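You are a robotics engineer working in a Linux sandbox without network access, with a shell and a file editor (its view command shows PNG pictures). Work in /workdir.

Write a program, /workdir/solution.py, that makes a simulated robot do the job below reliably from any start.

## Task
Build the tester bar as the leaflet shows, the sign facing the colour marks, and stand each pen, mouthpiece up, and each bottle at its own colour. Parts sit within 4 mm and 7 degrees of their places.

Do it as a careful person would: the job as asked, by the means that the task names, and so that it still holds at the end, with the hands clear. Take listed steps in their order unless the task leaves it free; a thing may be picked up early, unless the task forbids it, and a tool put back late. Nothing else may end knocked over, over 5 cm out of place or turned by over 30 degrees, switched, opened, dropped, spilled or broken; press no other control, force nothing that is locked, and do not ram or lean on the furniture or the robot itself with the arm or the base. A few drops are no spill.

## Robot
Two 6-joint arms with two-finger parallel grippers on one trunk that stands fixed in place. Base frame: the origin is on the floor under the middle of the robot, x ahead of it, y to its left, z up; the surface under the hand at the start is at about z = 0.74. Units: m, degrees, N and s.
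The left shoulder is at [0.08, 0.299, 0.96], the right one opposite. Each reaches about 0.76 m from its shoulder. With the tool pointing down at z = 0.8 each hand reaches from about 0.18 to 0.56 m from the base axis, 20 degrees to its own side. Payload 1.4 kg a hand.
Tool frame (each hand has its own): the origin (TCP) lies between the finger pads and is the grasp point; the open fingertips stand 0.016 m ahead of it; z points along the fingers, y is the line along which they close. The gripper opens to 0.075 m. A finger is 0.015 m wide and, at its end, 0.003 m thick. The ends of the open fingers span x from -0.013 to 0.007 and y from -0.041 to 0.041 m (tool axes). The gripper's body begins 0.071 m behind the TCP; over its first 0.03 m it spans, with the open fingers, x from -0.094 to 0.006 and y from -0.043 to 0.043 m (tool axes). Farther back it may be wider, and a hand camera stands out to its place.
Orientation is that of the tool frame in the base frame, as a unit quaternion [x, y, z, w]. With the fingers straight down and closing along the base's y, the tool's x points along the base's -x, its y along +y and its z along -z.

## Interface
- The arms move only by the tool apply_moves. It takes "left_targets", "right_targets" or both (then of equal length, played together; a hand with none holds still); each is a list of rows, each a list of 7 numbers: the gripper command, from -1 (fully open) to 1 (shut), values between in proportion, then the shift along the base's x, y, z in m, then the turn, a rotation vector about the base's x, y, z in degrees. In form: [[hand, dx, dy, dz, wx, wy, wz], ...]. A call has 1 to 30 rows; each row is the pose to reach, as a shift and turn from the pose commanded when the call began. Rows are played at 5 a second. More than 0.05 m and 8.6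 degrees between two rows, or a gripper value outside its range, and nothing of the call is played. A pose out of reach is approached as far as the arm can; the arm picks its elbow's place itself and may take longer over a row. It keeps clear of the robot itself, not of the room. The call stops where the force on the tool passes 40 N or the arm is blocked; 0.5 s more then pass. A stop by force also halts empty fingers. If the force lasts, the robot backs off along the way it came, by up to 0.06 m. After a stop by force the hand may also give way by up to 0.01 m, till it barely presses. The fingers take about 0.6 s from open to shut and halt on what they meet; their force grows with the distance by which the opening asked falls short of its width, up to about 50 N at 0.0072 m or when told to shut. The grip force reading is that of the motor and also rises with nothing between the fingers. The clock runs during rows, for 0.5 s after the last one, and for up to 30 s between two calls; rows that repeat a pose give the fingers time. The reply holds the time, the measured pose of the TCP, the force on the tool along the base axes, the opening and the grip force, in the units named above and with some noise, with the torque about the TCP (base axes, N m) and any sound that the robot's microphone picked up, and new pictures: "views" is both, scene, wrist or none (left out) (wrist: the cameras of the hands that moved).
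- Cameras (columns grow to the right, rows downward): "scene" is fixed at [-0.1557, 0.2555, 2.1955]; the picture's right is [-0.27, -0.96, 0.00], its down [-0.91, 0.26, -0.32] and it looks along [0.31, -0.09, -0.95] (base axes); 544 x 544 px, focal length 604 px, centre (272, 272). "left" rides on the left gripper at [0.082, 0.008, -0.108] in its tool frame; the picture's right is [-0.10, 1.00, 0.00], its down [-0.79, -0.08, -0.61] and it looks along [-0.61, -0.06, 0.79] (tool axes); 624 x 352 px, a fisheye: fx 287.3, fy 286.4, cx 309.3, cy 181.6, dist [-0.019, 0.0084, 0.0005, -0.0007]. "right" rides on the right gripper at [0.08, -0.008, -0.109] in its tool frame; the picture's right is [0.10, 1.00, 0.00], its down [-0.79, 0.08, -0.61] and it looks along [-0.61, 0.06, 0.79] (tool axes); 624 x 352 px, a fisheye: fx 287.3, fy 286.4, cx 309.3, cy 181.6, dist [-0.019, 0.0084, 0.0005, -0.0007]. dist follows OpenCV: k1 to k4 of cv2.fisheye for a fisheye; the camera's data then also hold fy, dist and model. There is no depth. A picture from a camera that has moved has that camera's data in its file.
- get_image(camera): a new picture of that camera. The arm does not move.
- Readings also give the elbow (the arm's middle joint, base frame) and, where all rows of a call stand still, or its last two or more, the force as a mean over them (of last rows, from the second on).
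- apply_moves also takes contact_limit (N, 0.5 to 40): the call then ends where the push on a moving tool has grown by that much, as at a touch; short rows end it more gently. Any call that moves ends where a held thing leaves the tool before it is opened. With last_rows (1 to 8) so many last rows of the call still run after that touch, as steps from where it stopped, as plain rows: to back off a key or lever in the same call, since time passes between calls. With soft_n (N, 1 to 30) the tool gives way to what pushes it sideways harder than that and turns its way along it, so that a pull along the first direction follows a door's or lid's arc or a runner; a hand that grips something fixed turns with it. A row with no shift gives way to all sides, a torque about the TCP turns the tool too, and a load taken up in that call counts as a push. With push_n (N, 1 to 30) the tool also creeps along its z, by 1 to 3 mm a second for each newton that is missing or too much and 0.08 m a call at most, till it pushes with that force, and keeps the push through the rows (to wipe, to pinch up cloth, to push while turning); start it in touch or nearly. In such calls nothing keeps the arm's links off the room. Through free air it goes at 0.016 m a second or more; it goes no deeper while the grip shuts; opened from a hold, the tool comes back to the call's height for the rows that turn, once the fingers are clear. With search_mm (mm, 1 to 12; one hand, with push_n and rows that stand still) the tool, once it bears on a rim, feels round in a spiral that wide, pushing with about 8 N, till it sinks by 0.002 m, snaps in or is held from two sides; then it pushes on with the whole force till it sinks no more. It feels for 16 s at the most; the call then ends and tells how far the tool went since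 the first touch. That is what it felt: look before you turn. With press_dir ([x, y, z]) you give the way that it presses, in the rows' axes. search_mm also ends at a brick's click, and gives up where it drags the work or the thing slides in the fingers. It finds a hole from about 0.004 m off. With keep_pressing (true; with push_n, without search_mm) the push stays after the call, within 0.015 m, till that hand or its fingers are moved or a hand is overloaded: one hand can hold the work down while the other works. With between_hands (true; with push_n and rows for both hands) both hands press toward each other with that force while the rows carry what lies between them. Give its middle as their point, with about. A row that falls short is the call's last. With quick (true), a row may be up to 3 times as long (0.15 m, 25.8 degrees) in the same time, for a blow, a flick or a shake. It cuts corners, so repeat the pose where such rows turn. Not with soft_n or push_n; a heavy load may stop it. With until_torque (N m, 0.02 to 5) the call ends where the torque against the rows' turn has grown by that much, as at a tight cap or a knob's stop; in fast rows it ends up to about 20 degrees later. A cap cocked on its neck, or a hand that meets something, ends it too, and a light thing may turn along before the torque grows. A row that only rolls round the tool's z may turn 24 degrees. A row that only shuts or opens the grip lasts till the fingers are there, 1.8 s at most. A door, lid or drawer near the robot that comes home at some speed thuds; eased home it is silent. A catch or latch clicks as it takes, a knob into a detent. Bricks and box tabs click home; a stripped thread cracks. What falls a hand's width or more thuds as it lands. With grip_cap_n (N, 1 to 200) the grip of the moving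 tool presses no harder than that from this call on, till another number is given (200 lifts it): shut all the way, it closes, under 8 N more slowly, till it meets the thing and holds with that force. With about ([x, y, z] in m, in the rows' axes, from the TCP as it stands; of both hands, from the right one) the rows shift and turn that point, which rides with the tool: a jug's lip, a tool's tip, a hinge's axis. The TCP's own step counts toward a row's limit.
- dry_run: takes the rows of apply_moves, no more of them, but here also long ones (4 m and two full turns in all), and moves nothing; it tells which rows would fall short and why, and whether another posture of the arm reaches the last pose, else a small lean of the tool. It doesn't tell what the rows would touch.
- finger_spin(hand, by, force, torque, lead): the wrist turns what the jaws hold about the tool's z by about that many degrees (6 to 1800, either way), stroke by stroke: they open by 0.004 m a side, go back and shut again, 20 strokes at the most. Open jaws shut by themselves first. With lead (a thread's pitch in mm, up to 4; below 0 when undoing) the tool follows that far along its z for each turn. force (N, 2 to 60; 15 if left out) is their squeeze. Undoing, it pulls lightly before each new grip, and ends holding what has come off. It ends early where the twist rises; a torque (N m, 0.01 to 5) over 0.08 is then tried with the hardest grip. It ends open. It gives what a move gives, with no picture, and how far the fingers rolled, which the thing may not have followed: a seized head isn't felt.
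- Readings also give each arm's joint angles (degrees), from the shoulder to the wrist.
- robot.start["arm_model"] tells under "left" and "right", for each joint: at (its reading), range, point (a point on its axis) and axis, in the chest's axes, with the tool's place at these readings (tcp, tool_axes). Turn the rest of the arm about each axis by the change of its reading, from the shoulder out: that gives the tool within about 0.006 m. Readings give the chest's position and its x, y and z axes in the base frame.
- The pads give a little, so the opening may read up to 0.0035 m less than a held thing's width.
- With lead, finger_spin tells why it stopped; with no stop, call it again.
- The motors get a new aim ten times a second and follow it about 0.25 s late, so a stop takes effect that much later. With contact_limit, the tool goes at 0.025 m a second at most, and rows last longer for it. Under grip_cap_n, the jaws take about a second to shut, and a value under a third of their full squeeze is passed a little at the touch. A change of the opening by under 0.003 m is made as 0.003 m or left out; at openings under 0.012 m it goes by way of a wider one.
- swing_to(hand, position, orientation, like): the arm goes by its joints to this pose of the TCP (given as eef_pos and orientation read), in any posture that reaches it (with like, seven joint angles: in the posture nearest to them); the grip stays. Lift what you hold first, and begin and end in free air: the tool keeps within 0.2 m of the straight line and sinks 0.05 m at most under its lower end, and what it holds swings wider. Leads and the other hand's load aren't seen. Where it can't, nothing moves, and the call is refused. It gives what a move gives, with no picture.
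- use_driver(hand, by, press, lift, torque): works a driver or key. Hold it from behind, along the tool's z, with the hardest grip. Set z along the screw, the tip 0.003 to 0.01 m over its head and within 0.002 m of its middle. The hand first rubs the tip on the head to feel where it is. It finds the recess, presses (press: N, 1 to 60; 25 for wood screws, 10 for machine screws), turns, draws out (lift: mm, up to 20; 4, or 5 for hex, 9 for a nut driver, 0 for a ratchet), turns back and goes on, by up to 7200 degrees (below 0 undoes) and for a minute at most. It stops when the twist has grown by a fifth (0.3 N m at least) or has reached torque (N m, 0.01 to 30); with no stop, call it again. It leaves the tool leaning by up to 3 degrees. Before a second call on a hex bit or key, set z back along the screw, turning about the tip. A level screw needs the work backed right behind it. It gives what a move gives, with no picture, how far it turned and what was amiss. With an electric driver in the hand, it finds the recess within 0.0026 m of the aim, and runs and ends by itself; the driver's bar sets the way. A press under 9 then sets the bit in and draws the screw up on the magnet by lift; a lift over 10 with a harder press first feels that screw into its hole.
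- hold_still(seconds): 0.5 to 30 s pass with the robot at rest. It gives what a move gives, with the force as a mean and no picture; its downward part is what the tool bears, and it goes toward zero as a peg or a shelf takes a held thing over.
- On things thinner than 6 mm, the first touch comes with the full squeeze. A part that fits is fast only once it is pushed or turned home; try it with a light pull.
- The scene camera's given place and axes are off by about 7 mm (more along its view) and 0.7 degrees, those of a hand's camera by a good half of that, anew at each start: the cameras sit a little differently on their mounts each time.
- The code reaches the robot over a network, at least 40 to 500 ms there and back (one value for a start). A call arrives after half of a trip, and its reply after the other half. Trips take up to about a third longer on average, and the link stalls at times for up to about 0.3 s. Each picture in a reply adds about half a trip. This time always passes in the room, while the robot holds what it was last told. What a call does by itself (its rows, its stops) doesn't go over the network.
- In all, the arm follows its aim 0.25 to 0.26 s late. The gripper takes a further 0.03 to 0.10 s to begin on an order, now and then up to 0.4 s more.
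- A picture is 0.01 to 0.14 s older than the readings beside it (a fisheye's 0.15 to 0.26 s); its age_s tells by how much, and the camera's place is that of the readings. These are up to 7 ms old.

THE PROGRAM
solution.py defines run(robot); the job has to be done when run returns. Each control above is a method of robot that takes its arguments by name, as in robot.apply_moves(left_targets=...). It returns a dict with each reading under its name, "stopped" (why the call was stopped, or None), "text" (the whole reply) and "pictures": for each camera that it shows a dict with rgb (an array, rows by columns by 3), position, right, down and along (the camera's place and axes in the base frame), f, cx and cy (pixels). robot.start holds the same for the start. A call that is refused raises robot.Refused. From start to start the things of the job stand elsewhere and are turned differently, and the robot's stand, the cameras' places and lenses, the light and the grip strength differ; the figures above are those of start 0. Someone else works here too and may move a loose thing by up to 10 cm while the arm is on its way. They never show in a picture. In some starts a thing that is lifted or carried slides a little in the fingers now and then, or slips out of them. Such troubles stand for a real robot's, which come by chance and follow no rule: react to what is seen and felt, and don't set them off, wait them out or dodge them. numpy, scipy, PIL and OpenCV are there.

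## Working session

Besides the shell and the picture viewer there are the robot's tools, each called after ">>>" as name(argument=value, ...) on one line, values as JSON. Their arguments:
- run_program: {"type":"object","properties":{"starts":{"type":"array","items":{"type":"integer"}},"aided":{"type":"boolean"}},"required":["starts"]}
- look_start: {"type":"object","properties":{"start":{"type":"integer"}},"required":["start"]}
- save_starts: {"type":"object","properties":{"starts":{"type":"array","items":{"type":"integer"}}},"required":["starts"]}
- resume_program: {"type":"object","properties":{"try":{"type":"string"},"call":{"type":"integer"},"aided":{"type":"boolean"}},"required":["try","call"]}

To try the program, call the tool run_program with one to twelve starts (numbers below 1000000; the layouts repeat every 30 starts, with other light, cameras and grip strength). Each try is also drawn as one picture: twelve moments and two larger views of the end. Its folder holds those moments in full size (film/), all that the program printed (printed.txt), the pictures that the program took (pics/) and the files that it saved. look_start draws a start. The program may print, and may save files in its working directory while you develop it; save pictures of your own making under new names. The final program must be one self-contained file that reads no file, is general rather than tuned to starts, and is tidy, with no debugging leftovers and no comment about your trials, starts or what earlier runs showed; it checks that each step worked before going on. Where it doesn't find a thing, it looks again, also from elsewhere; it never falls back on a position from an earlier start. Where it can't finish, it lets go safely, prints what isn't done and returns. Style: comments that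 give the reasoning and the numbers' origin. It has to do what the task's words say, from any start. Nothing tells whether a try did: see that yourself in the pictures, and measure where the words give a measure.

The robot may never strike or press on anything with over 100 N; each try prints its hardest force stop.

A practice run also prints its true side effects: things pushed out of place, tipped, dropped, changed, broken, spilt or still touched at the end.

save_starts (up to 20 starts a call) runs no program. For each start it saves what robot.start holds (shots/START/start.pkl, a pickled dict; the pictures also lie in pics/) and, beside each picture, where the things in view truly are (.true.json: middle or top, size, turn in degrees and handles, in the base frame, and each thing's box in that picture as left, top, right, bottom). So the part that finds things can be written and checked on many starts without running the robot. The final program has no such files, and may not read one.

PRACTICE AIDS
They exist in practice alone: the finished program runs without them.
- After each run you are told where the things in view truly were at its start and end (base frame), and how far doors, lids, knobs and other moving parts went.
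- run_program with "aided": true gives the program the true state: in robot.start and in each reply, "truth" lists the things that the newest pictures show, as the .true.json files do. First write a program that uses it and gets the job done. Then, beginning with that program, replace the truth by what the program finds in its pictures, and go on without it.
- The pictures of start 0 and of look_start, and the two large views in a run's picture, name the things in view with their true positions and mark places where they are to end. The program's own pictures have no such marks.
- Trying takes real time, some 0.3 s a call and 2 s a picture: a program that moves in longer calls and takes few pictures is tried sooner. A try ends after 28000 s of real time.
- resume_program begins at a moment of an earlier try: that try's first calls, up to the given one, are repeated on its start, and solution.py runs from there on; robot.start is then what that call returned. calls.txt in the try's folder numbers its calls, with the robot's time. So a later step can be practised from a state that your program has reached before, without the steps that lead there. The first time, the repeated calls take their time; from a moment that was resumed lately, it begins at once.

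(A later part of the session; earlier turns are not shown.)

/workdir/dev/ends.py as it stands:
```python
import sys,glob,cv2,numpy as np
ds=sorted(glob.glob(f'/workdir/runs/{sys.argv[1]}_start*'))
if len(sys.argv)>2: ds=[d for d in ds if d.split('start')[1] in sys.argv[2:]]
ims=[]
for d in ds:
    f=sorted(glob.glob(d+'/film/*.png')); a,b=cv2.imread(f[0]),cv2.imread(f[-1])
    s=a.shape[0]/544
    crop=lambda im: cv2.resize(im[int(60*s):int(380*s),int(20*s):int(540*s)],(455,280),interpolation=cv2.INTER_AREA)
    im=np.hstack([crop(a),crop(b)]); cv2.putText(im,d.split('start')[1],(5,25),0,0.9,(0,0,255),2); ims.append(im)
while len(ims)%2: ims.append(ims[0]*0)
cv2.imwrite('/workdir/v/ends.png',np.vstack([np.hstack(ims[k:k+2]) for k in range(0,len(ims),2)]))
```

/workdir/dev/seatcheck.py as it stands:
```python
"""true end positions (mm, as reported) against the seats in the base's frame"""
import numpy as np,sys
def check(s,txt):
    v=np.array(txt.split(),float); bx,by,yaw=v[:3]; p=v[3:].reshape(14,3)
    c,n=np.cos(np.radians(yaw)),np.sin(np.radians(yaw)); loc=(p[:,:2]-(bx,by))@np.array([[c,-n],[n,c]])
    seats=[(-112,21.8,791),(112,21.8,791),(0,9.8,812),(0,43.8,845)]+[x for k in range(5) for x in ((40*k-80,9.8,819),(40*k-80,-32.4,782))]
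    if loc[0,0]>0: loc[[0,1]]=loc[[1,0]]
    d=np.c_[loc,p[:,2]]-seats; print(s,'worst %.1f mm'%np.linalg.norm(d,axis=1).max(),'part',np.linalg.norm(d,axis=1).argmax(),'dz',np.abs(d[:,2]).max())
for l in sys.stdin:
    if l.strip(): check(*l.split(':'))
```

View /workdir/v/pv2.png

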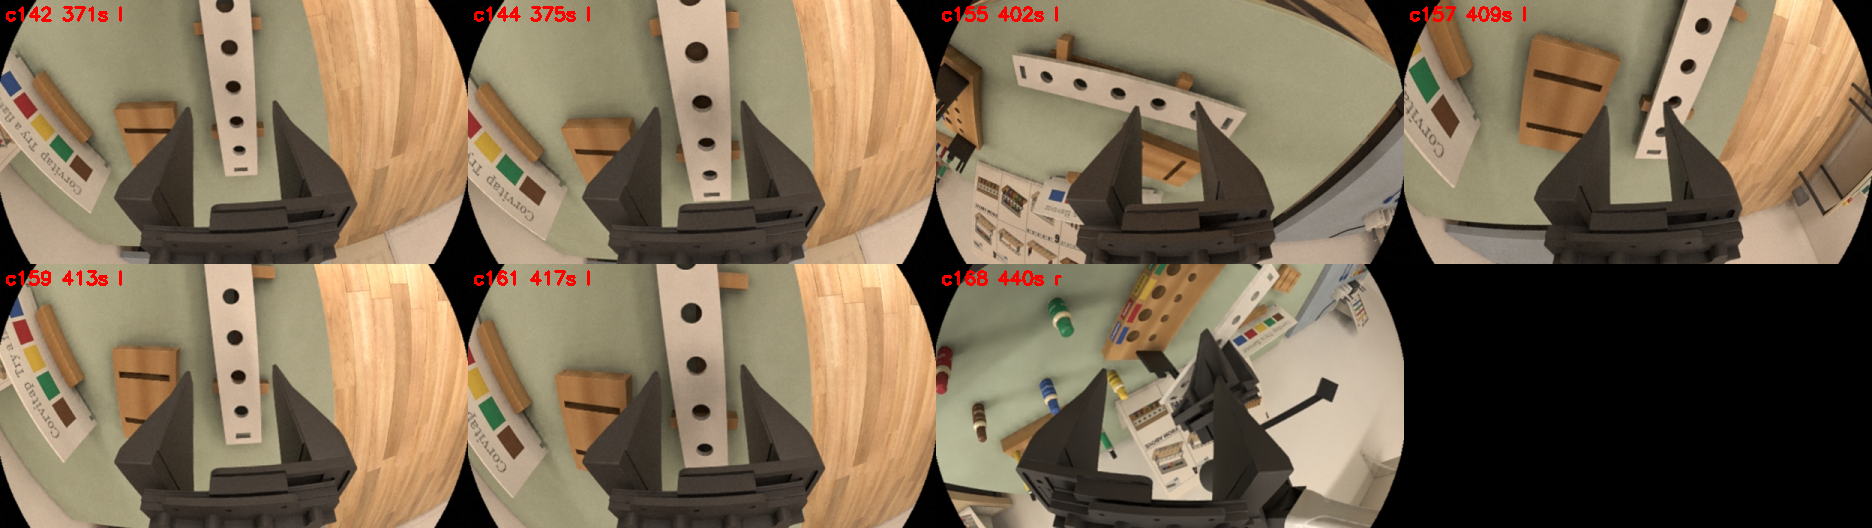

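View /workdir/v/pv.png

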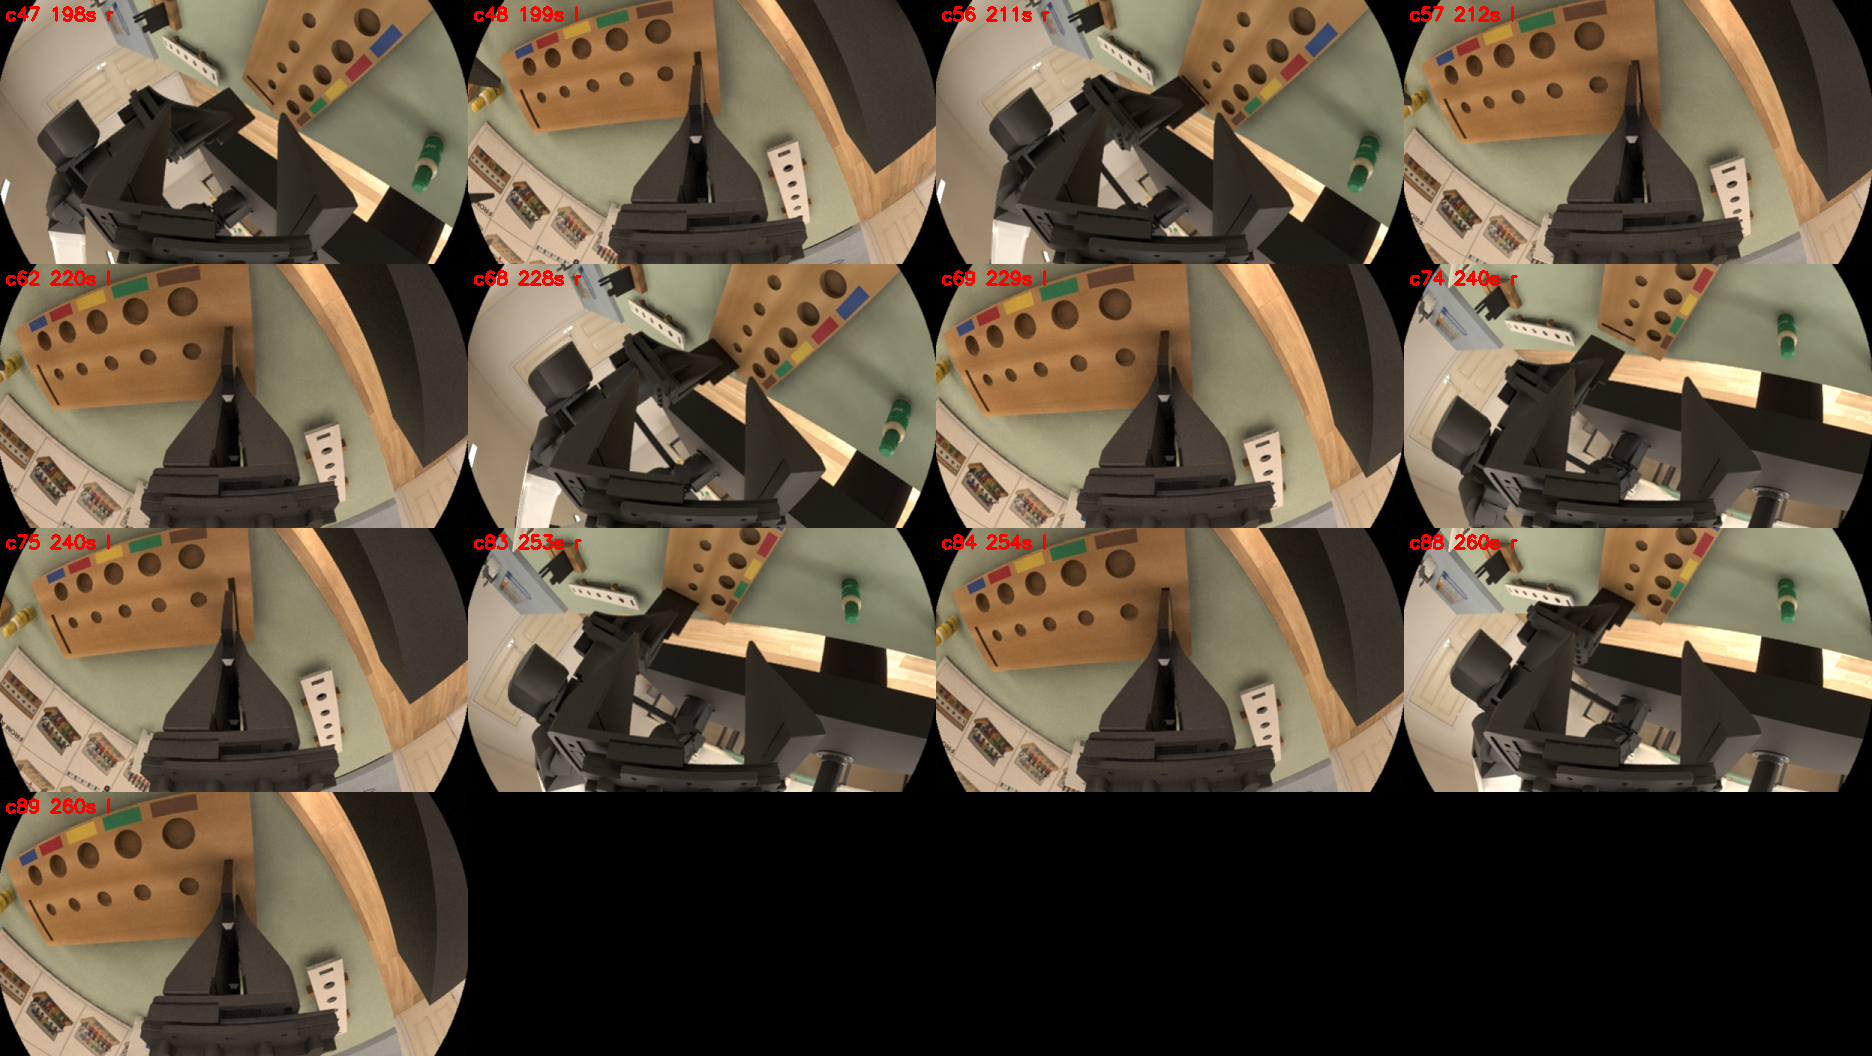

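>>> run_program(starts=[92,93,94,95,96,97,98,99,100,101,102,103])

```text
start 92: the program ran to its end; ended at 1550 s after 634 calls; force stops 0; side effects: none; picture: runs/048_start92/film.png
truly, at the start (base frame, m): tester bar base middle [0.528, 0.186, 0.751], turned -177.0 degrees; side panel middle [0.514, 0.457, 0.79], turned -72.0 degrees; side panel middle [0.532, 0.4, 0.79], turned -72.0 degrees; pen shelf middle [0.383, 0.502, 0.757], turned -87.0 degrees; sign middle [0.66, 0.551, 0.79], turned -96.0 degrees; brown tester pen middle [0.628, -0.098, 0.81], turned 71.0 degrees; tobacco tester bottle middle [0.317, -0.106, 0.771], turned 59.0 degrees; green tester pen middle [0.672, 0.03, 0.81], turned 71.0 degrees; menthol tester bottle middle [0.464, 0.069, 0.771], turned 5.0 degrees; yellow tester pen middle [0.613, -0.14, 0.81], turned 71.0 degrees; vanilla tester bottle middle [0.489, 0.006, 0.771], turned -2.0 degrees; red tester pen middle [0.657, -0.013, 0.81], turned 71.0 degrees; cherry tester bottle middle [0.409, -0.178, 0.771], turned -52.0 degrees; blue tester pen middle [0.643, -0.055, 0.81], turned 71.0 degrees; blueberry tester bottle middle [0.398, -0.021, 0.771], turned -29.0 degrees; panel block middle [0.523, 0.428, 0.749], turned -72.0 degrees
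truly, at the end (base frame, m): tester bar base middle [0.353, 0.153, 0.751], turned -132.0 degrees; side panel middle [0.444, 0.222, 0.791], turned -132.0 degrees; side panel middle [0.295, 0.054, 0.791], turned -132.0 degrees; pen shelf middle [0.36, 0.146, 0.812], turned -132.0 degrees; sign middle [0.387, 0.124, 0.845], turned -131.0 degrees; brown tester pen middle [0.414, 0.205, 0.819], turned 74.0 degrees; tobacco tester bottle middle [0.381, 0.234, 0.782], turned 77.0 degrees; green tester pen middle [0.386, 0.176, 0.819], turned 48.0 degrees; menthol tester bottle middle [0.355, 0.204, 0.782], turned -73.0 degrees; yellow tester pen middle [0.36, 0.146, 0.819], turned 72.0 degrees; vanilla tester bottle middle [0.33, 0.174, 0.782], turned -56.0 degrees; red tester pen middle [0.335, 0.116, 0.819], turned 60.0 degrees; cherry tester bottle middle [0.302, 0.145, 0.782], turned -36.0 degrees; blue tester pen middle [0.307, 0.086, 0.819], turned 51.0 degrees; blueberry tester bottle middle [0.277, 0.114, 0.782], turned -70.0 degrees; shelf rest middle [0.383, 0.502, 0.747], turned -87.0 degrees
the base has moved
the panel block has moved
the side panel does not go home
there is no place for the base from which all parts can be reached
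the side panel does not go home
the shelf rest has moved
the sign block has moved
all parts are in their places

start 93: the program ran to its end; ended at 1060 s after 494 calls; force stops 0; side effects: none; picture: runs/048_start93/film.png
truly, at the start (base frame, m): tester bar base middle [0.442, 0.104, 0.751], turned 111.0 degrees; side panel middle [0.433, 0.38, 0.79], turned -110.0 degrees; side panel middle [0.412, 0.323, 0.79], turned -110.0 degrees; pen shelf middle [0.253, 0.368, 0.757], turned -93.0 degrees; sign middle [0.524, 0.4, 0.79], turned -90.0 degrees; brown tester pen middle [0.546, -0.281, 0.81], turned 92.0 degrees; tobacco tester bottle middle [0.306, -0.235, 0.771], turned 68.0 degrees; green tester pen middle [0.54, -0.146, 0.81], turned 92.0 degrees; menthol tester bottle middle [0.236, -0.016, 0.771], turned -24.0 degrees; yellow tester pen middle [0.548, -0.326, 0.81], turned 92.0 degrees; vanilla tester bottle middle [0.327, -0.107, 0.771], turned -141.0 degrees; red tester pen middle [0.542, -0.191, 0.81], turned 92.0 degrees; cherry tester bottle middle [0.352, -0.287, 0.771], turned -10.0 degrees; blue tester pen middle [0.544, -0.236, 0.81], turned 92.0 degrees; blueberry tester bottle middle [0.306, -0.062, 0.771], turned -17.0 degrees; shelf rest middle [0.253, 0.368, 0.747], turned -93.0 degrees
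truly, at the end (base frame, m): tester bar base middle [0.353, 0.095, 0.751], turned -30.0 degrees; side panel middle [0.267, 0.17, 0.791], turned -30.0 degrees; side panel middle [0.461, 0.059, 0.791], turned -30.0 degrees; pen shelf middle [0.358, 0.105, 0.812], turned 150.0 degrees; sign middle [0.376, 0.133, 0.845], turned -30.0 degrees; brown tester pen middle [0.289, 0.145, 0.819], turned 162.0 degrees; tobacco tester bottle middle [0.268, 0.107, 0.782], turned 80.0 degrees; green tester pen middle [0.323, 0.124, 0.819], turned 162.0 degrees; menthol tester bottle middle [0.302, 0.087, 0.782], turned -49.0 degrees; yellow tester pen middle [0.358, 0.104, 0.819], turned 150.0 degrees; vanilla tester bottle middle [0.337, 0.067, 0.782], turned -129.0 degrees; red tester pen middle [0.393, 0.084, 0.819], turned 162.0 degrees; cherry tester bottle middle [0.373, 0.048, 0.782], turned 14.0 degrees; blue tester pen middle [0.427, 0.064, 0.819], turned 162.0 degrees; blueberry tester bottle middle [0.407, 0.028, 0.782], turned -17.0 degrees; shelf rest middle [0.253, 0.368, 0.747], turned -93.0 degrees
all parts are in their places

start 94: the program ran to its end; ended at 1003 s after 535 calls; force stops 0; side effects: none; picture: runs/048_start94/film.png
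truly, at the start (base frame, m): tester bar base middle [0.41, 0.092, 0.751], turned 113.0 degrees; side panel middle [0.429, 0.4, 0.79], turned -117.0 degrees; side panel middle [0.401, 0.346, 0.79], turned -117.0 degrees; pen shelf middle [0.3, 0.393, 0.757], turned -95.0 degrees; sign middle [0.547, 0.33, 0.79], turned -94.0 degrees; brown tester pen middle [0.58, -0.252, 0.81], turned 104.0 degrees; tobacco tester bottle middle [0.273, -0.241, 0.771], turned -22.0 degrees; green tester pen middle [0.546, -0.121, 0.81], turned 104.0 degrees; menthol tester bottle middle [0.246, -0.186, 0.771], turned -48.0 degrees; yellow tester pen middle [0.591, -0.295, 0.81], turned 104.0 degrees; vanilla tester bottle middle [0.376, -0.109, 0.771], turned 151.0 degrees; red tester pen middle [0.557, -0.165, 0.81], turned 104.0 degrees; cherry tester bottle middle [0.223, -0.107, 0.771], turned 56.0 degrees; blue tester pen middle [0.569, -0.208, 0.81], turned 104.0 degrees; blueberry tester bottle middle [0.309, -0.187, 0.771], turned 57.0 degrees; shelf rest middle [0.3, 0.393, 0.747], turned -95.0 degrees
truly, at the end (base frame, m): tester bar base middle [0.369, 0.119, 0.751], turned -28.0 degrees; side panel middle [0.281, 0.192, 0.791], turned -28.0 degrees; side panel middle [0.478, 0.085, 0.791], turned -28.0 degrees; pen shelf middle [0.374, 0.128, 0.812], turned 152.0 degrees; sign middle [0.39, 0.157, 0.845], turned -28.0 degrees; brown tester pen middle [0.304, 0.166, 0.819], turned 164.0 degrees; tobacco tester bottle middle [0.283, 0.129, 0.782], turned -32.0 degrees; green tester pen middle [0.338, 0.147, 0.819], turned 163.0 degrees; menthol tester bottle middle [0.319, 0.11, 0.782], turned -70.0 degrees; yellow tester pen middle [0.373, 0.129, 0.819], turned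 163.0 degrees; vanilla tester bottle middle [0.354, 0.091, 0.782], turned 177.0 degrees; red tester pen middle [0.408, 0.109, 0.819], turned 163.0 degrees; cherry tester bottle middle [0.389, 0.072, 0.782], turned 34.0 degrees; blue tester pen middle [0.444, 0.09, 0.819], turned 164.0 degrees; blueberry tester bottle middle [0.424, 0.053, 0.782], turned 59.0 degrees; shelf rest middle [0.3, 0.393, 0.747], turned -95.0 degrees
all parts are in their places

start 95: the program ran to its end; ended at 1227 s after 609 calls; force stops 0; side effects: none; picture: runs/048_start95/film.png
truly, at the start (base frame, m): tester bar base middle [0.523, 0.223, 0.751], turned -21.0 degrees; side panel middle [0.465, 0.536, 0.79], turned -104.0 degrees; side panel middle [0.45, 0.478, 0.79], turned -104.0 degrees; pen shelf middle [0.297, 0.5, 0.757], turned -92.0 degrees; sign middle [0.619, 0.513, 0.79], turned -95.0 degrees; brown tester pen middle [0.64, -0.063, 0.81], turned 111.0 degrees; tobacco tester bottle middle [0.439, -0.208, 0.771], turned 150.0 degrees; green tester pen middle [0.592, 0.063, 0.81], turned 111.0 degrees; menthol tester bottle middle [0.322, -0.026, 0.771], turned 64.0 degrees; yellow tester pen middle [0.656, -0.105, 0.81], turned 111.0 degrees; vanilla tester bottle middle [0.522, 0.05, 0.771], turned -106.0 degrees; red tester pen middle [0.608, 0.021, 0.81], turned 111.0 degrees; cherry tester bottle middle [0.427, -0.03, 0.771], turned -31.0 degrees; blue tester pen middle [0.624, -0.021, 0.81], turned 111.0 degrees; blueberry tester bottle middle [0.378, -0.135, 0.771], turned 119.0 degrees; shelf rest middle [0.297, 0.5, 0.747], turned -92.0 degrees
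truly, at the end (base frame, m): tester bar base middle [0.352, 0.219, 0.751], turned -28.0 degrees; side panel middle [0.263, 0.29, 0.791], turned -28.0 degrees; side panel middle [0.461, 0.186, 0.791], turned -28.0 degrees; pen shelf middle [0.357, 0.228, 0.812], turned 152.0 degrees; sign middle [0.373, 0.257, 0.845], turned -28.0 degrees; brown tester pen middle [0.286, 0.264, 0.819], turned 164.0 degrees; tobacco tester bottle middle [0.267, 0.228, 0.782], turned -161.0 degrees; green tester pen middle [0.322, 0.247, 0.819], turned 152.0 degrees; menthol tester bottle middle [0.302, 0.209, 0.782], turned 65.0 degrees; yellow tester pen middle [0.357, 0.227, 0.819], turned 152.0 degrees; vanilla tester bottle middle [0.338, 0.19, 0.782], turned -81.0 degrees; red tester pen middle [0.392, 0.209, 0.819], turned 164.0 degrees; cherry tester bottle middle [0.372, 0.171, 0.782], turned -6.0 degrees; blue tester pen middle [0.427, 0.19, 0.819], turned 164.0 degrees; blueberry tester bottle middle [0.408, 0.154, 0.782], turned 156.0 degrees; shelf rest middle [0.297, 0.5, 0.747], turned -92.0 degrees
all parts are in their places

start 96: the program ran to its end; ended at 987 s after 462 calls; force stops 0; side effects: none; picture: runs/048_start96/film.png
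truly, at the start (base frame, m): tester bar base middle [0.354, 0.251, 0.751], turned -18.0 degrees; side panel middle [0.359, 0.531, 0.79], turned -68.0 degrees; side panel middle [0.381, 0.476, 0.79], turned -68.0 degrees; pen shelf middle [0.225, 0.512, 0.757], turned -91.0 degrees; sign middle [0.517, 0.524, 0.79], turned -91.0 degrees; brown tester pen middle [0.489, -0.086, 0.81], turned 80.0 degrees; tobacco tester bottle middle [0.362, -0.178, 0.771], turned -153.0 degrees; green tester pen middle [0.513, 0.047, 0.81], turned 80.0 degrees; menthol tester bottle middle [0.317, -0.063, 0.771], turned -124.0 degrees; yellow tester pen middle [0.481, -0.131, 0.81], turned 80.0 degrees; vanilla tester bottle middle [0.413, -0.001, 0.771], turned -19.0 degrees; red tester pen middle [0.505, 0.002, 0.81], turned 80.0 degrees; cherry tester bottle middle [0.232, -0.114, 0.771], turned -113.0 degrees; blue tester pen middle [0.497, -0.042, 0.81], turned 80.0 degrees; blueberry tester bottle middle [0.286, -0.113, 0.771], turned -77.0 degrees; panel block middle [0.37, 0.504, 0.749], turned -68.0 degrees
truly, at the end (base frame, m): tester bar base middle [0.393, 0.227, 0.751], turned -107.0 degrees; side panel middle [0.447, 0.327, 0.791], turned -107.0 degrees; side panel middle [0.381, 0.113, 0.791], turned -107.0 degrees; pen shelf middle [0.403, 0.223, 0.812], turned -107.0 degrees; sign middle [0.435, 0.214, 0.845], turned -107.0 degrees; brown tester pen middle [0.425, 0.3, 0.82], turned 109.0 degrees; tobacco tester bottle middle [0.385, 0.312, 0.782], turned -109.0 degrees; green tester pen middle [0.414, 0.262, 0.819], turned 132.0 degrees; menthol tester bottle middle [0.374, 0.275, 0.782], turned -80.0 degrees; yellow tester pen middle [0.402, 0.223,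 0.819], turned 109.0 degrees; vanilla tester bottle middle [0.361, 0.236, 0.782], turned 0.0 degrees; red tester pen middle [0.391, 0.186, 0.819], turned 133.0 degrees; cherry tester bottle middle [0.351, 0.198, 0.782], turned -45.0 degrees; blue tester pen middle [0.379, 0.147, 0.82], turned 98.0 degrees; blueberry tester bottle middle [0.338, 0.16, 0.782], turned -34.0 degrees; shelf rest middle [0.225, 0.512, 0.747], turned -91.0 degrees
all parts are in their places

start 97: the program ran to its end; ended at 1093 s after 596 calls; force stops 0; side effects: none; picture: runs/048_start97/film.png
truly, at the start (base frame, m): tester bar base middle [0.363, 0.176, 0.751], turned -93.0 degrees; side panel middle [0.418, 0.546, 0.79], turned -78.0 degrees; side panel middle [0.43, 0.487, 0.79], turned -78.0 degrees; pen shelf middle [0.244, 0.46, 0.757], turned -85.0 degrees; sign middle [0.529, 0.448, 0.79], turned -98.0 degrees; brown tester pen middle [0.483, -0.193, 0.81], turned 86.0 degrees; tobacco tester bottle middle [0.363, -0.254, 0.771], turned 123.0 degrees; green tester pen middle [0.491, -0.059, 0.81], turned 86.0 degrees; menthol tester bottle middle [0.229, 0.087, 0.771], turned 46.0 degrees; yellow tester pen middle [0.48, -0.238, 0.81], turned 86.0 degrees; vanilla tester bottle middle [0.466, 0.099, 0.771], turned 15.0 degrees; red tester pen middle [0.488, -0.104, 0.81], turned 86.0 degrees; cherry tester bottle middle [0.251, -0.051, 0.771], turned -180.0 degrees; blue tester pen middle [0.486, -0.149, 0.81], turned 86.0 degrees; blueberry tester bottle middle [0.286, 0.013, 0.771], turned 155.0 degrees; shelf rest middle [0.244, 0.46, 0.747], turned -85.0 degrees
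truly, at the end (base frame, m): tester bar base middle [0.325, 0.171, 0.751], turned -33.0 degrees; side panel middle [0.242, 0.25, 0.791], turned -33.0 degrees; side panel middle [0.431, 0.129, 0.791], turned -33.0 degrees; pen shelf middle [0.33, 0.18, 0.812], turned 147.0 degrees; sign middle [0.349, 0.208, 0.845], turned -33.0 degrees; brown tester pen middle [0.263, 0.222, 0.819], turned 149.0 degrees; tobacco tester bottle middle [0.24, 0.187, 0.782], turned 178.0 degrees; green tester pen middle [0.296, 0.201, 0.819], turned 159.0 degrees; menthol tester bottle middle [0.274, 0.165, 0.782], turned 28.0 degrees; yellow tester pen middle [0.33, 0.18, 0.819], turned 135.0 degrees; vanilla tester bottle middle [0.308, 0.145, 0.782], turned 1.0 degrees; red tester pen middle [0.363, 0.158, 0.819], turned 159.0 degrees; cherry tester bottle middle [0.341, 0.122, 0.782], turned 152.0 degrees; blue tester pen middle [0.397, 0.136, 0.819], turned 169.0 degrees; blueberry tester bottle middle [0.375, 0.101, 0.782], turned 139.0 degrees; shelf rest middle [0.243, 0.46, 0.747], turned -85.0 degrees
all parts are in their places

start 98: the program ran to its end; ended at 991 s after 550 calls; force stops 0; side effects: none; picture: runs/048_start98/film.png
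truly, at the start (base frame, m): tester bar base middle [0.464, 0.089, 0.751], turned -13.0 degrees; side panel middle [0.415, 0.401, 0.79], turned -108.0 degrees; side panel middle [0.396, 0.344, 0.79], turned -108.0 degrees; pen shelf middle [0.246, 0.401, 0.757], turned -92.0 degrees; sign middle [0.568, 0.4, 0.79], turned -67.0 degrees; brown tester pen middle [0.553, -0.207, 0.81], turned 72.0 degrees; tobacco tester bottle middle [0.539, -0.308, 0.771], turned -173.0 degrees; green tester pen middle [0.594, -0.078, 0.81], turned 72.0 degrees; menthol tester bottle middle [0.218, -0.06, 0.771], turned -10.0 degrees; yellow tester pen middle [0.539, -0.249, 0.81], turned 72.0 degrees; vanilla tester bottle middle [0.445, -0.066, 0.771], turned -28.0 degrees; red tester pen middle [0.581, -0.121, 0.81], turned 72.0 degrees; cherry tester bottle middle [0.227, -0.219, 0.771], turned -154.0 degrees; blue tester pen middle [0.567, -0.164, 0.81], turned 72.0 degrees; blueberry tester bottle middle [0.399, -0.051, 0.771], turned 133.0 degrees; pen block middle [0.567, -0.164, 0.754], turned -108.0 degrees
truly, at the end (base frame, m): tester bar base middle [0.389, 0.127, 0.751], turned -35.0 degrees; side panel middle [0.309, 0.209, 0.791], turned -35.0 degrees; side panel middle [0.494, 0.081, 0.791], turned -35.0 degrees; pen shelf middle [0.394, 0.135, 0.812], turned 145.0 degrees; sign middle [0.414, 0.163, 0.845], turned -35.0 degrees; brown tester pen middle [0.329, 0.18, 0.819], turned 158.0 degrees; tobacco tester bottle middle [0.305, 0.145, 0.782], turned -116.0 degrees; green tester pen middle [0.362, 0.157, 0.819], turned 145.0 degrees; menthol tester bottle middle [0.338, 0.122, 0.782], turned -62.0 degrees; yellow tester pen middle [0.394, 0.135, 0.819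], turned 121.0 degrees; vanilla tester bottle middle [0.371, 0.101, 0.782], turned -8.0 degrees; red tester pen middle [0.427, 0.112, 0.819], turned 157.0 degrees; cherry tester bottle middle [0.404, 0.077, 0.782], turned 178.0 degrees; blue tester pen middle [0.461, 0.089, 0.819], turned 157.0 degrees; blueberry tester bottle middle [0.436, 0.054, 0.782], turned 154.0 degrees; shelf rest middle [0.246, 0.401, 0.747], turned -92.0 degrees
the right arm stopped: a row fell short
all parts are in their places

start 99: the program ran to its end; ended at 1113 s after 604 calls; force stops 0; side effects: none; picture: runs/048_start99/film.png
truly, at the start (base frame, m): tester bar base middle [0.505, 0.099, 0.751], turned 68.0 degrees; side panel middle [0.404, 0.418, 0.79], turned -66.0 degrees; side panel middle [0.428, 0.363, 0.79], turned -66.0 degrees; pen shelf middle [0.298, 0.389, 0.757], turned -81.0 degrees; sign middle [0.577, 0.43, 0.79], turned -100.0 degrees; brown tester pen middle [0.52, -0.254, 0.81], turned 67.0 degrees; tobacco tester bottle middle [0.269, -0.266, 0.771], turned 115.0 degrees; green tester pen middle [0.572, -0.129, 0.81], turned 67.0 degrees; menthol tester bottle middle [0.299, -0.135, 0.771], turned 77.0 degrees; yellow tester pen middle [0.503, -0.296, 0.81], turned 67.0 degrees; vanilla tester bottle middle [0.363, -0.089, 0.771], turned -166.0 degrees; red tester pen middle [0.555, -0.171, 0.81], turned 67.0 degrees; cherry tester bottle middle [0.348, -0.134, 0.771], turned 137.0 degrees; blue tester pen middle [0.538, -0.213, 0.81], turned 67.0 degrees; blueberry tester bottle middle [0.407, -0.137, 0.771], turned 13.0 degrees; shelf rest middle [0.298, 0.389, 0.747], turned -81.0 degrees
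truly, at the end (base frame, m): tester bar base middle [0.347, 0.135, 0.751], turned -30.0 degrees; side panel middle [0.261, 0.21, 0.791], turned -30.0 degrees; side panel middle [0.455, 0.098, 0.791], turned -30.0 degrees; pen shelf middle [0.352, 0.144, 0.812], turned 150.0 degrees; sign middle [0.369, 0.173, 0.845], turned -30.0 degrees; brown tester pen middle [0.283, 0.184, 0.819], turned 150.0 degrees; tobacco tester bottle middle [0.262, 0.149, 0.782], turned 103.0 degrees; green tester pen middle [0.318, 0.164, 0.819], turned 161.0 degrees; menthol tester bottle middle [0.296, 0.127, 0.782], turned 78.0 degrees; yellow tester pen middle [0.352, 0.143, 0.819], turned 126.0 degrees; vanilla tester bottle middle [0.332, 0.108, 0.782], turned -142.0 degrees; red tester pen middle [0.386, 0.124, 0.819], turned 162.0 degrees; cherry tester bottle middle [0.365, 0.088, 0.782], turned 160.0 degrees; blue tester pen middle [0.421, 0.103, 0.819], turned 162.0 degrees; blueberry tester bottle middle [0.4, 0.067, 0.782], turned 50.0 degrees; shelf rest middle [0.298, 0.388, 0.747], turned -81.0 degrees
the left arm stopped: stopped in row 8 (left hand): the held thing left the tool; the commanded pose is now the measured one
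the shelf has slipped out of the fingers
all parts are in their places

start 100: the program ran to its end; ended at 1215 s after 617 calls; force stops 0; side effects: none; picture: runs/048_start100/film.png
truly, at the start (base frame, m): tester bar base middle [0.394, 0.227, 0.751], turned 15.0 degrees; side panel middle [0.388, 0.56, 0.79], turned -68.0 degrees; side panel middle [0.41, 0.505, 0.79], turned -68.0 degrees; pen shelf middle [0.282, 0.52, 0.757], turned -91.0 degrees; sign middle [0.531, 0.544, 0.79], turned -90.0 degrees; brown tester pen middle [0.538, -0.114, 0.81], turned 96.0 degrees; tobacco tester bottle middle [0.394, -0.122, 0.771], turned 50.0 degrees; green tester pen middle [0.523, 0.02, 0.81], turned 96.0 degrees; menthol tester bottle middle [0.352, 0.0, 0.771], turned 28.0 degrees; yellow tester pen middle [0.543, -0.158, 0.81], turned 96.0 degrees; vanilla tester bottle middle [0.479, 0.08, 0.771], turned 118.0 degrees; red tester pen middle [0.528, -0.024, 0.81], turned 96.0 degrees; cherry tester bottle middle [0.29, -0.028, 0.771], turned -166.0 degrees; blue tester pen middle [0.533, -0.069, 0.81], turned 96.0 degrees; blueberry tester bottle middle [0.437, -0.02, 0.771], turned 108.0 degrees; shelf rest middle [0.282, 0.52, 0.747], turned -91.0 degrees
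truly, at the end (base frame, m): tester bar base middle [0.318, 0.219, 0.751], turned -23.0 degrees; side panel middle [0.223, 0.282, 0.791], turned -23.0 degrees; side panel middle [0.429, 0.195, 0.791], turned -23.0 degrees; pen shelf middle [0.322, 0.228, 0.812], turned 157.0 degrees; sign middle [0.334, 0.259, 0.845], turned -23.0 degrees; brown tester pen middle [0.248, 0.258, 0.819], turned 169.0 degrees; tobacco tester bottle middle [0.232, 0.221, 0.782], turned 93.0 degrees; green tester pen middle [0.285, 0.243, 0.819], turned 169.0 degrees; menthol tester bottle middle [0.268, 0.204, 0.782], turned 47.0 degrees; yellow tester pen middle [0.322, 0.227, 0.819], turned 145.0 degrees; vanilla tester bottle middle [0.306, 0.19, 0.782], turned 149.0 degrees; red tester pen middle [0.358, 0.212, 0.819], turned 169.0 degrees; cherry tester bottle middle [0.342, 0.173, 0.782], turned -158.0 degrees; blue tester pen middle [0.395, 0.197, 0.819], turned 169.0 degrees; blueberry tester bottle middle [0.379, 0.158, 0.782], turned 139.0 degrees; shelf rest middle [0.282, 0.52, 0.747], turned -91.0 degrees
all parts are in their places

start 101: the program ran to its end; ended at 1134 s after 551 calls; force stops 0; side effects: none; picture: runs/048_start101/film.png
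truly, at the start (base frame, m): tester bar base middle [0.463, 0.141, 0.751], turned 12.0 degrees; side panel middle [0.388, 0.438, 0.79], turned -76.0 degrees; side panel middle [0.402, 0.38, 0.79], turned -76.0 degrees; pen shelf middle [0.232, 0.336, 0.757], turned -87.0 degrees; sign middle [0.494, 0.399, 0.79], turned -82.0 degrees; brown tester pen middle [0.503, -0.192, 0.81], turned 88.0 degrees; tobacco tester bottle middle [0.45, -0.263, 0.771], turned -178.0 degrees; green tester pen middle [0.507, -0.057, 0.81], turned 88.0 degrees; menthol tester bottle middle [0.306, -0.074, 0.771], turned -177.0 degrees; yellow tester pen middle [0.501, -0.237, 0.81], turned 88.0 degrees; vanilla tester bottle middle [0.427, 0.005, 0.771], turned -78.0 degrees; red tester pen middle [0.505, -0.102, 0.81], turned 88.0 degrees; cherry tester bottle middle [0.221, -0.189, 0.771], turned 20.0 degrees; blue tester pen middle [0.504, -0.147, 0.81], turned 88.0 degrees; blueberry tester bottle middle [0.381, -0.184, 0.771], turned 174.0 degrees; pen block middle [0.504, -0.147, 0.754], turned -92.0 degrees
truly, at the end (base frame, m): tester bar base middle [0.421, 0.159, 0.751], turned -39.0 degrees; side panel middle [0.348, 0.247, 0.791], turned -39.0 degrees; side panel middle [0.521, 0.104, 0.791], turned -39.0 degrees; pen shelf middle [0.427, 0.167, 0.812], turned 141.0 degrees; sign middle [0.449, 0.192, 0.845], turned -39.0 degrees; brown tester pen middle [0.365, 0.217, 0.819], turned 153.0 degrees; tobacco tester bottle middle [0.338, 0.184, 0.782], turned -127.0 degrees; green tester pen middle [0.396, 0.191, 0.819], turned -168.0 degrees; menthol tester bottle middle [0.37, 0.16, 0.782], turned 173.0 degrees; yellow tester pen middle [0.426, 0.166, 0.819],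 turned 129.0 degrees; vanilla tester bottle middle [0.401, 0.134, 0.782], turned -63.0 degrees; red tester pen middle [0.457, 0.141, 0.819], turned 153.0 degrees; cherry tester bottle middle [0.431, 0.108, 0.782], turned -22.0 degrees; blue tester pen middle [0.488, 0.115, 0.819], turned 153.0 degrees; blueberry tester bottle middle [0.462, 0.084, 0.782], turned -157.0 degrees; shelf rest middle [0.232, 0.336, 0.747], turned -87.0 degrees
all parts are in their places

start 102: the program ran to its end; ended at 1021 s after 568 calls; force stops 0; side effects: none; picture: runs/048_start102/film.png
truly, at the start (base frame, m): tester bar base middle [0.524, 0.019, 0.751], turned -4.0 degrees; side panel middle [0.509, 0.373, 0.79], turned -108.0 degrees; side panel middle [0.49, 0.316, 0.79], turned -108.0 degrees; pen shelf middle [0.39, 0.383, 0.757], turned -87.0 degrees; sign middle [0.64, 0.234, 0.79], turned -91.0 degrees; brown tester pen middle [0.637, -0.284, 0.81], turned 100.0 degrees; tobacco tester bottle middle [0.522, -0.314, 0.771], turned 14.0 degrees; green tester pen middle [0.614, -0.151, 0.81], turned 100.0 degrees; menthol tester bottle middle [0.445, -0.114, 0.771], turned 122.0 degrees; yellow tester pen middle [0.645, -0.328, 0.81], turned 100.0 degrees; vanilla tester bottle middle [0.396, -0.089, 0.771], turned -102.0 degrees; red tester pen middle [0.622, -0.195, 0.81], turned 100.0 degrees; cherry tester bottle middle [0.44, -0.352, 0.771], turned -53.0 degrees; blue tester pen middle [0.629, -0.239, 0.81], turned 100.0 degrees; blueberry tester bottle middle [0.44, -0.174, 0.771], turned -55.0 degrees; shelf rest middle [0.39, 0.383, 0.747], turned -87.0 degrees
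truly, at the end (base frame, m): tester bar base middle [0.401, 0.082, 0.751], turned -48.0 degrees; side panel middle [0.343, 0.18, 0.791], turned -48.0 degrees; side panel middle [0.493, 0.013, 0.791], turned -48.0 degrees; pen shelf middle [0.409, 0.088, 0.812], turned 132.0 degrees; sign middle [0.434, 0.111, 0.845], turned -48.0 degrees; brown tester pen middle [0.355, 0.148, 0.819], turned 143.0 degrees; tobacco tester bottle middle [0.324, 0.12, 0.782], turned 56.0 degrees; green tester pen middle [0.382, 0.118, 0.819], turned 143.0 degrees; menthol tester bottle middle [0.351, 0.091, 0.782], turned 137.0 degrees; yellow tester pen middle [0.408, 0.088, 0.819], turned 143.0 degrees; vanilla tester bottle middle [0.378, 0.061, 0.782], turned -97.0 degrees; red tester pen middle [0.435, 0.058, 0.819], turned 144.0 degrees; cherry tester bottle middle [0.405, 0.031, 0.782], turned 1.0 degrees; blue tester pen middle [0.463, 0.029, 0.819], turned 144.0 degrees; blueberry tester bottle middle [0.431, 0.001, 0.782], turned -38.0 degrees; shelf rest middle [0.39, 0.383, 0.747], turned -87.0 degrees
the side panel does not go home
all parts are in their places

start 103: the program ran to its end; ended at 1081 s after 543 calls; force stops 0; side effects: none; picture: runs/048_start103/film.png
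truly, at the start (base frame, m): tester bar base middle [0.501, 0.227, 0.751], turned -23.0 degrees; side panel middle [0.475, 0.479, 0.79], turned -106.0 degrees; side panel middle [0.459, 0.421, 0.79], turned -106.0 degrees; pen shelf middle [0.339, 0.543, 0.757], turned -108.0 degrees; sign middle [0.613, 0.519, 0.79], turned -89.0 degrees; brown tester pen middle [0.551, -0.052, 0.81], turned 110.0 degrees; tobacco tester bottle middle [0.504, -0.265, 0.771], turned -82.0 degrees; green tester pen middle [0.504, 0.075, 0.81], turned 110.0 degrees; menthol tester bottle middle [0.332, -0.053, 0.771], turned 85.0 degrees; yellow tester pen middle [0.567, -0.094, 0.81], turned 110.0 degrees; vanilla tester bottle middle [0.388, 0.021, 0.771], turned 14.0 degrees; red tester pen middle [0.52, 0.033, 0.81], turned 110.0 degrees; cherry tester bottle middle [0.327, -0.146, 0.771], turned 88.0 degrees; blue tester pen middle [0.535, -0.01, 0.81], turned 110.0 degrees; blueberry tester bottle middle [0.397, -0.075, 0.771], turned 76.0 degrees; pen block middle [0.535, -0.01, 0.754], turned -70.0 degrees
truly, at the end (base frame, m): tester bar base middle [0.36, 0.214, 0.751], turned -29.0 degrees; side panel middle [0.273, 0.288, 0.791], turned -29.0 degrees; side panel middle [0.468, 0.179, 0.791], turned -29.0 degrees; pen shelf middle [0.365, 0.224, 0.812], turned 151.0 degrees; sign middle [0.381, 0.253, 0.845], turned -29.0 degrees; brown tester pen middle [0.295, 0.262, 0.819], turned 163.0 degrees; tobacco tester bottle middle [0.275, 0.226, 0.782], turned -11.0 degrees; green tester pen middle [0.33, 0.242, 0.819], turned 163.0 degrees; menthol tester bottle middle [0.309, 0.206, 0.782], turned 86.0 degrees; yellow tester pen middle [0.365, 0.223, 0.819], turned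 151.0 degrees; vanilla tester bottle middle [0.344, 0.187, 0.782], turned 27.0 degrees; red tester pen middle [0.399, 0.203, 0.819], turned 163.0 degrees; cherry tester bottle middle [0.379, 0.167, 0.782], turned 88.0 degrees; blue tester pen middle [0.434, 0.184, 0.819], turned 163.0 degrees; blueberry tester bottle middle [0.414, 0.147, 0.782], turned 102.0 degrees; shelf rest middle [0.339, 0.543, 0.747], turned -108.0 degrees
all parts are in their places
```

```bash
cd /workdir && python3 dev/seatcheck.py <<'E'
92: 353 153 -132 444 222 791 295 54 791 360 146 812 387 124 845 414 205 819 381 234 782 386 176 819 355 204 782 360 146 819 330 174 782 335 116 819 302 145 782 307 86 819 277 114 782
93: 353 95 -30 267 170 791 461 59 791 358 105 812 376 133 845 289 145 819 268 107 782 323 124 819 302 87 782 358 104 819 337 67 782 393 84 819 373 48 782 427 64 819 407 28 782
94: 369 119 -28 281 192 791 478 85 791 374 128 812 390 157 845 304 166 819 283 129 782 338 147 819 319 110 782 373 129 819 354 91 782 408 109 819 389 72 782 444 90 819 424 53 782
95: 352 219 -28 263 290 791 461 186 791 357 228 812 373 257 845 286 264 819 267 228 782 322 247 819 302 209 782 357 227 819 338 190 782 392 209 819 372 171 782 427 190 819 408 154 782
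96: 393 227 -107 447 327 791 381 113 791 403 223 812 435 214 845 425 300 820 385 312 782 414 262 819 374 275 782 402 223 819 361 236 782 391 186 819 351 198 782 379 147 820 338 160 782
97: 325 171 -33 242 250 791 431 129 791 330 180 812 349 208 845 263 222 819 240 187 782 296 201 819 274 165 782 330 180 819 308 145 782 363 158 819 341 122 782 397 136 819 375 101 782
98: 389 127 -35 309 209 791 494 81 791 394 135 812 414 163 845 329 180 819 305 145 782 362 157 819 338 122 782 394 135 819 371 101 782 427 112 819 404 77 782 461 89 819 436 54 782
99: 347 135 -30 261 210 791 455 98 791 352 144 812 369 173 845 283 184 819 262 149 782 318 164 819 296 127 782 352 143 819 332 108 782 386 124 819 365 88 782 421 103 819 400 67 782
100: 318 219 -23 223 282 791 429 195 791 322 228 812 334 259 845 248 258 819 232 221 782 285 243 819 268 204 782 322 227 819 306 190 782 358 212 819 342 173 782 395 197 819 379 158 782
101: 421 159 -39 348 247 791 521 104 791 427 167 812 449 192 845 365 217 819 338 184 782 396 191 819 370 160 782 426 166 819 401 134 782 457 141 819 431 108 782 488 115 819 462 84 782
102: 401 82 -48 343 180 791 493 13 791 409 88 812 434 111 845 355 148 819 324 120 782 382 118 819 351 91 782 408 88 819 378 61 782 435 58 819 405 31 782 463 29 819 431 1 782
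103: 360 214 -29 273 288 791 468 179 791 365 224 812 381 253 845 295 262 819 275 226 782 330 242 819 309 206 782 365 223 819 344 187 782 399 203 819 379 167 782 434 184 819 414 147 782
E
python3 dev/ends.py 048 92 93 94 95 96 97; cp v/ends.png v/ends_a.png; python3 dev/ends.py 048 98 99 100 101 102 103; cp v/ends.png v/ends_b.png
```

```text
92 worst 2.0 mm part 13 dz 0.0
93 worst 1.9 mm part 11 dz 0.0
94 worst 1.5 mm part 8 dz 0.0
95 worst 1.3 mm part 13 dz 0.0
96 worst 1.4 mm part 4 dz 1.0
97 worst 1.3 mm part 9 dz 0.0
98 worst 1.4 mm part 7 dz 0.0
99 worst 2.1 mm part 5 dz 0.0
100 worst 1.3 mm part 4 dz 0.0
101 worst 1.8 mm part 12 dz 0.0
102 worst 1.4 mm part 11 dz 0.0
103 worst 1.7 mm part 5 dz 0.0
```

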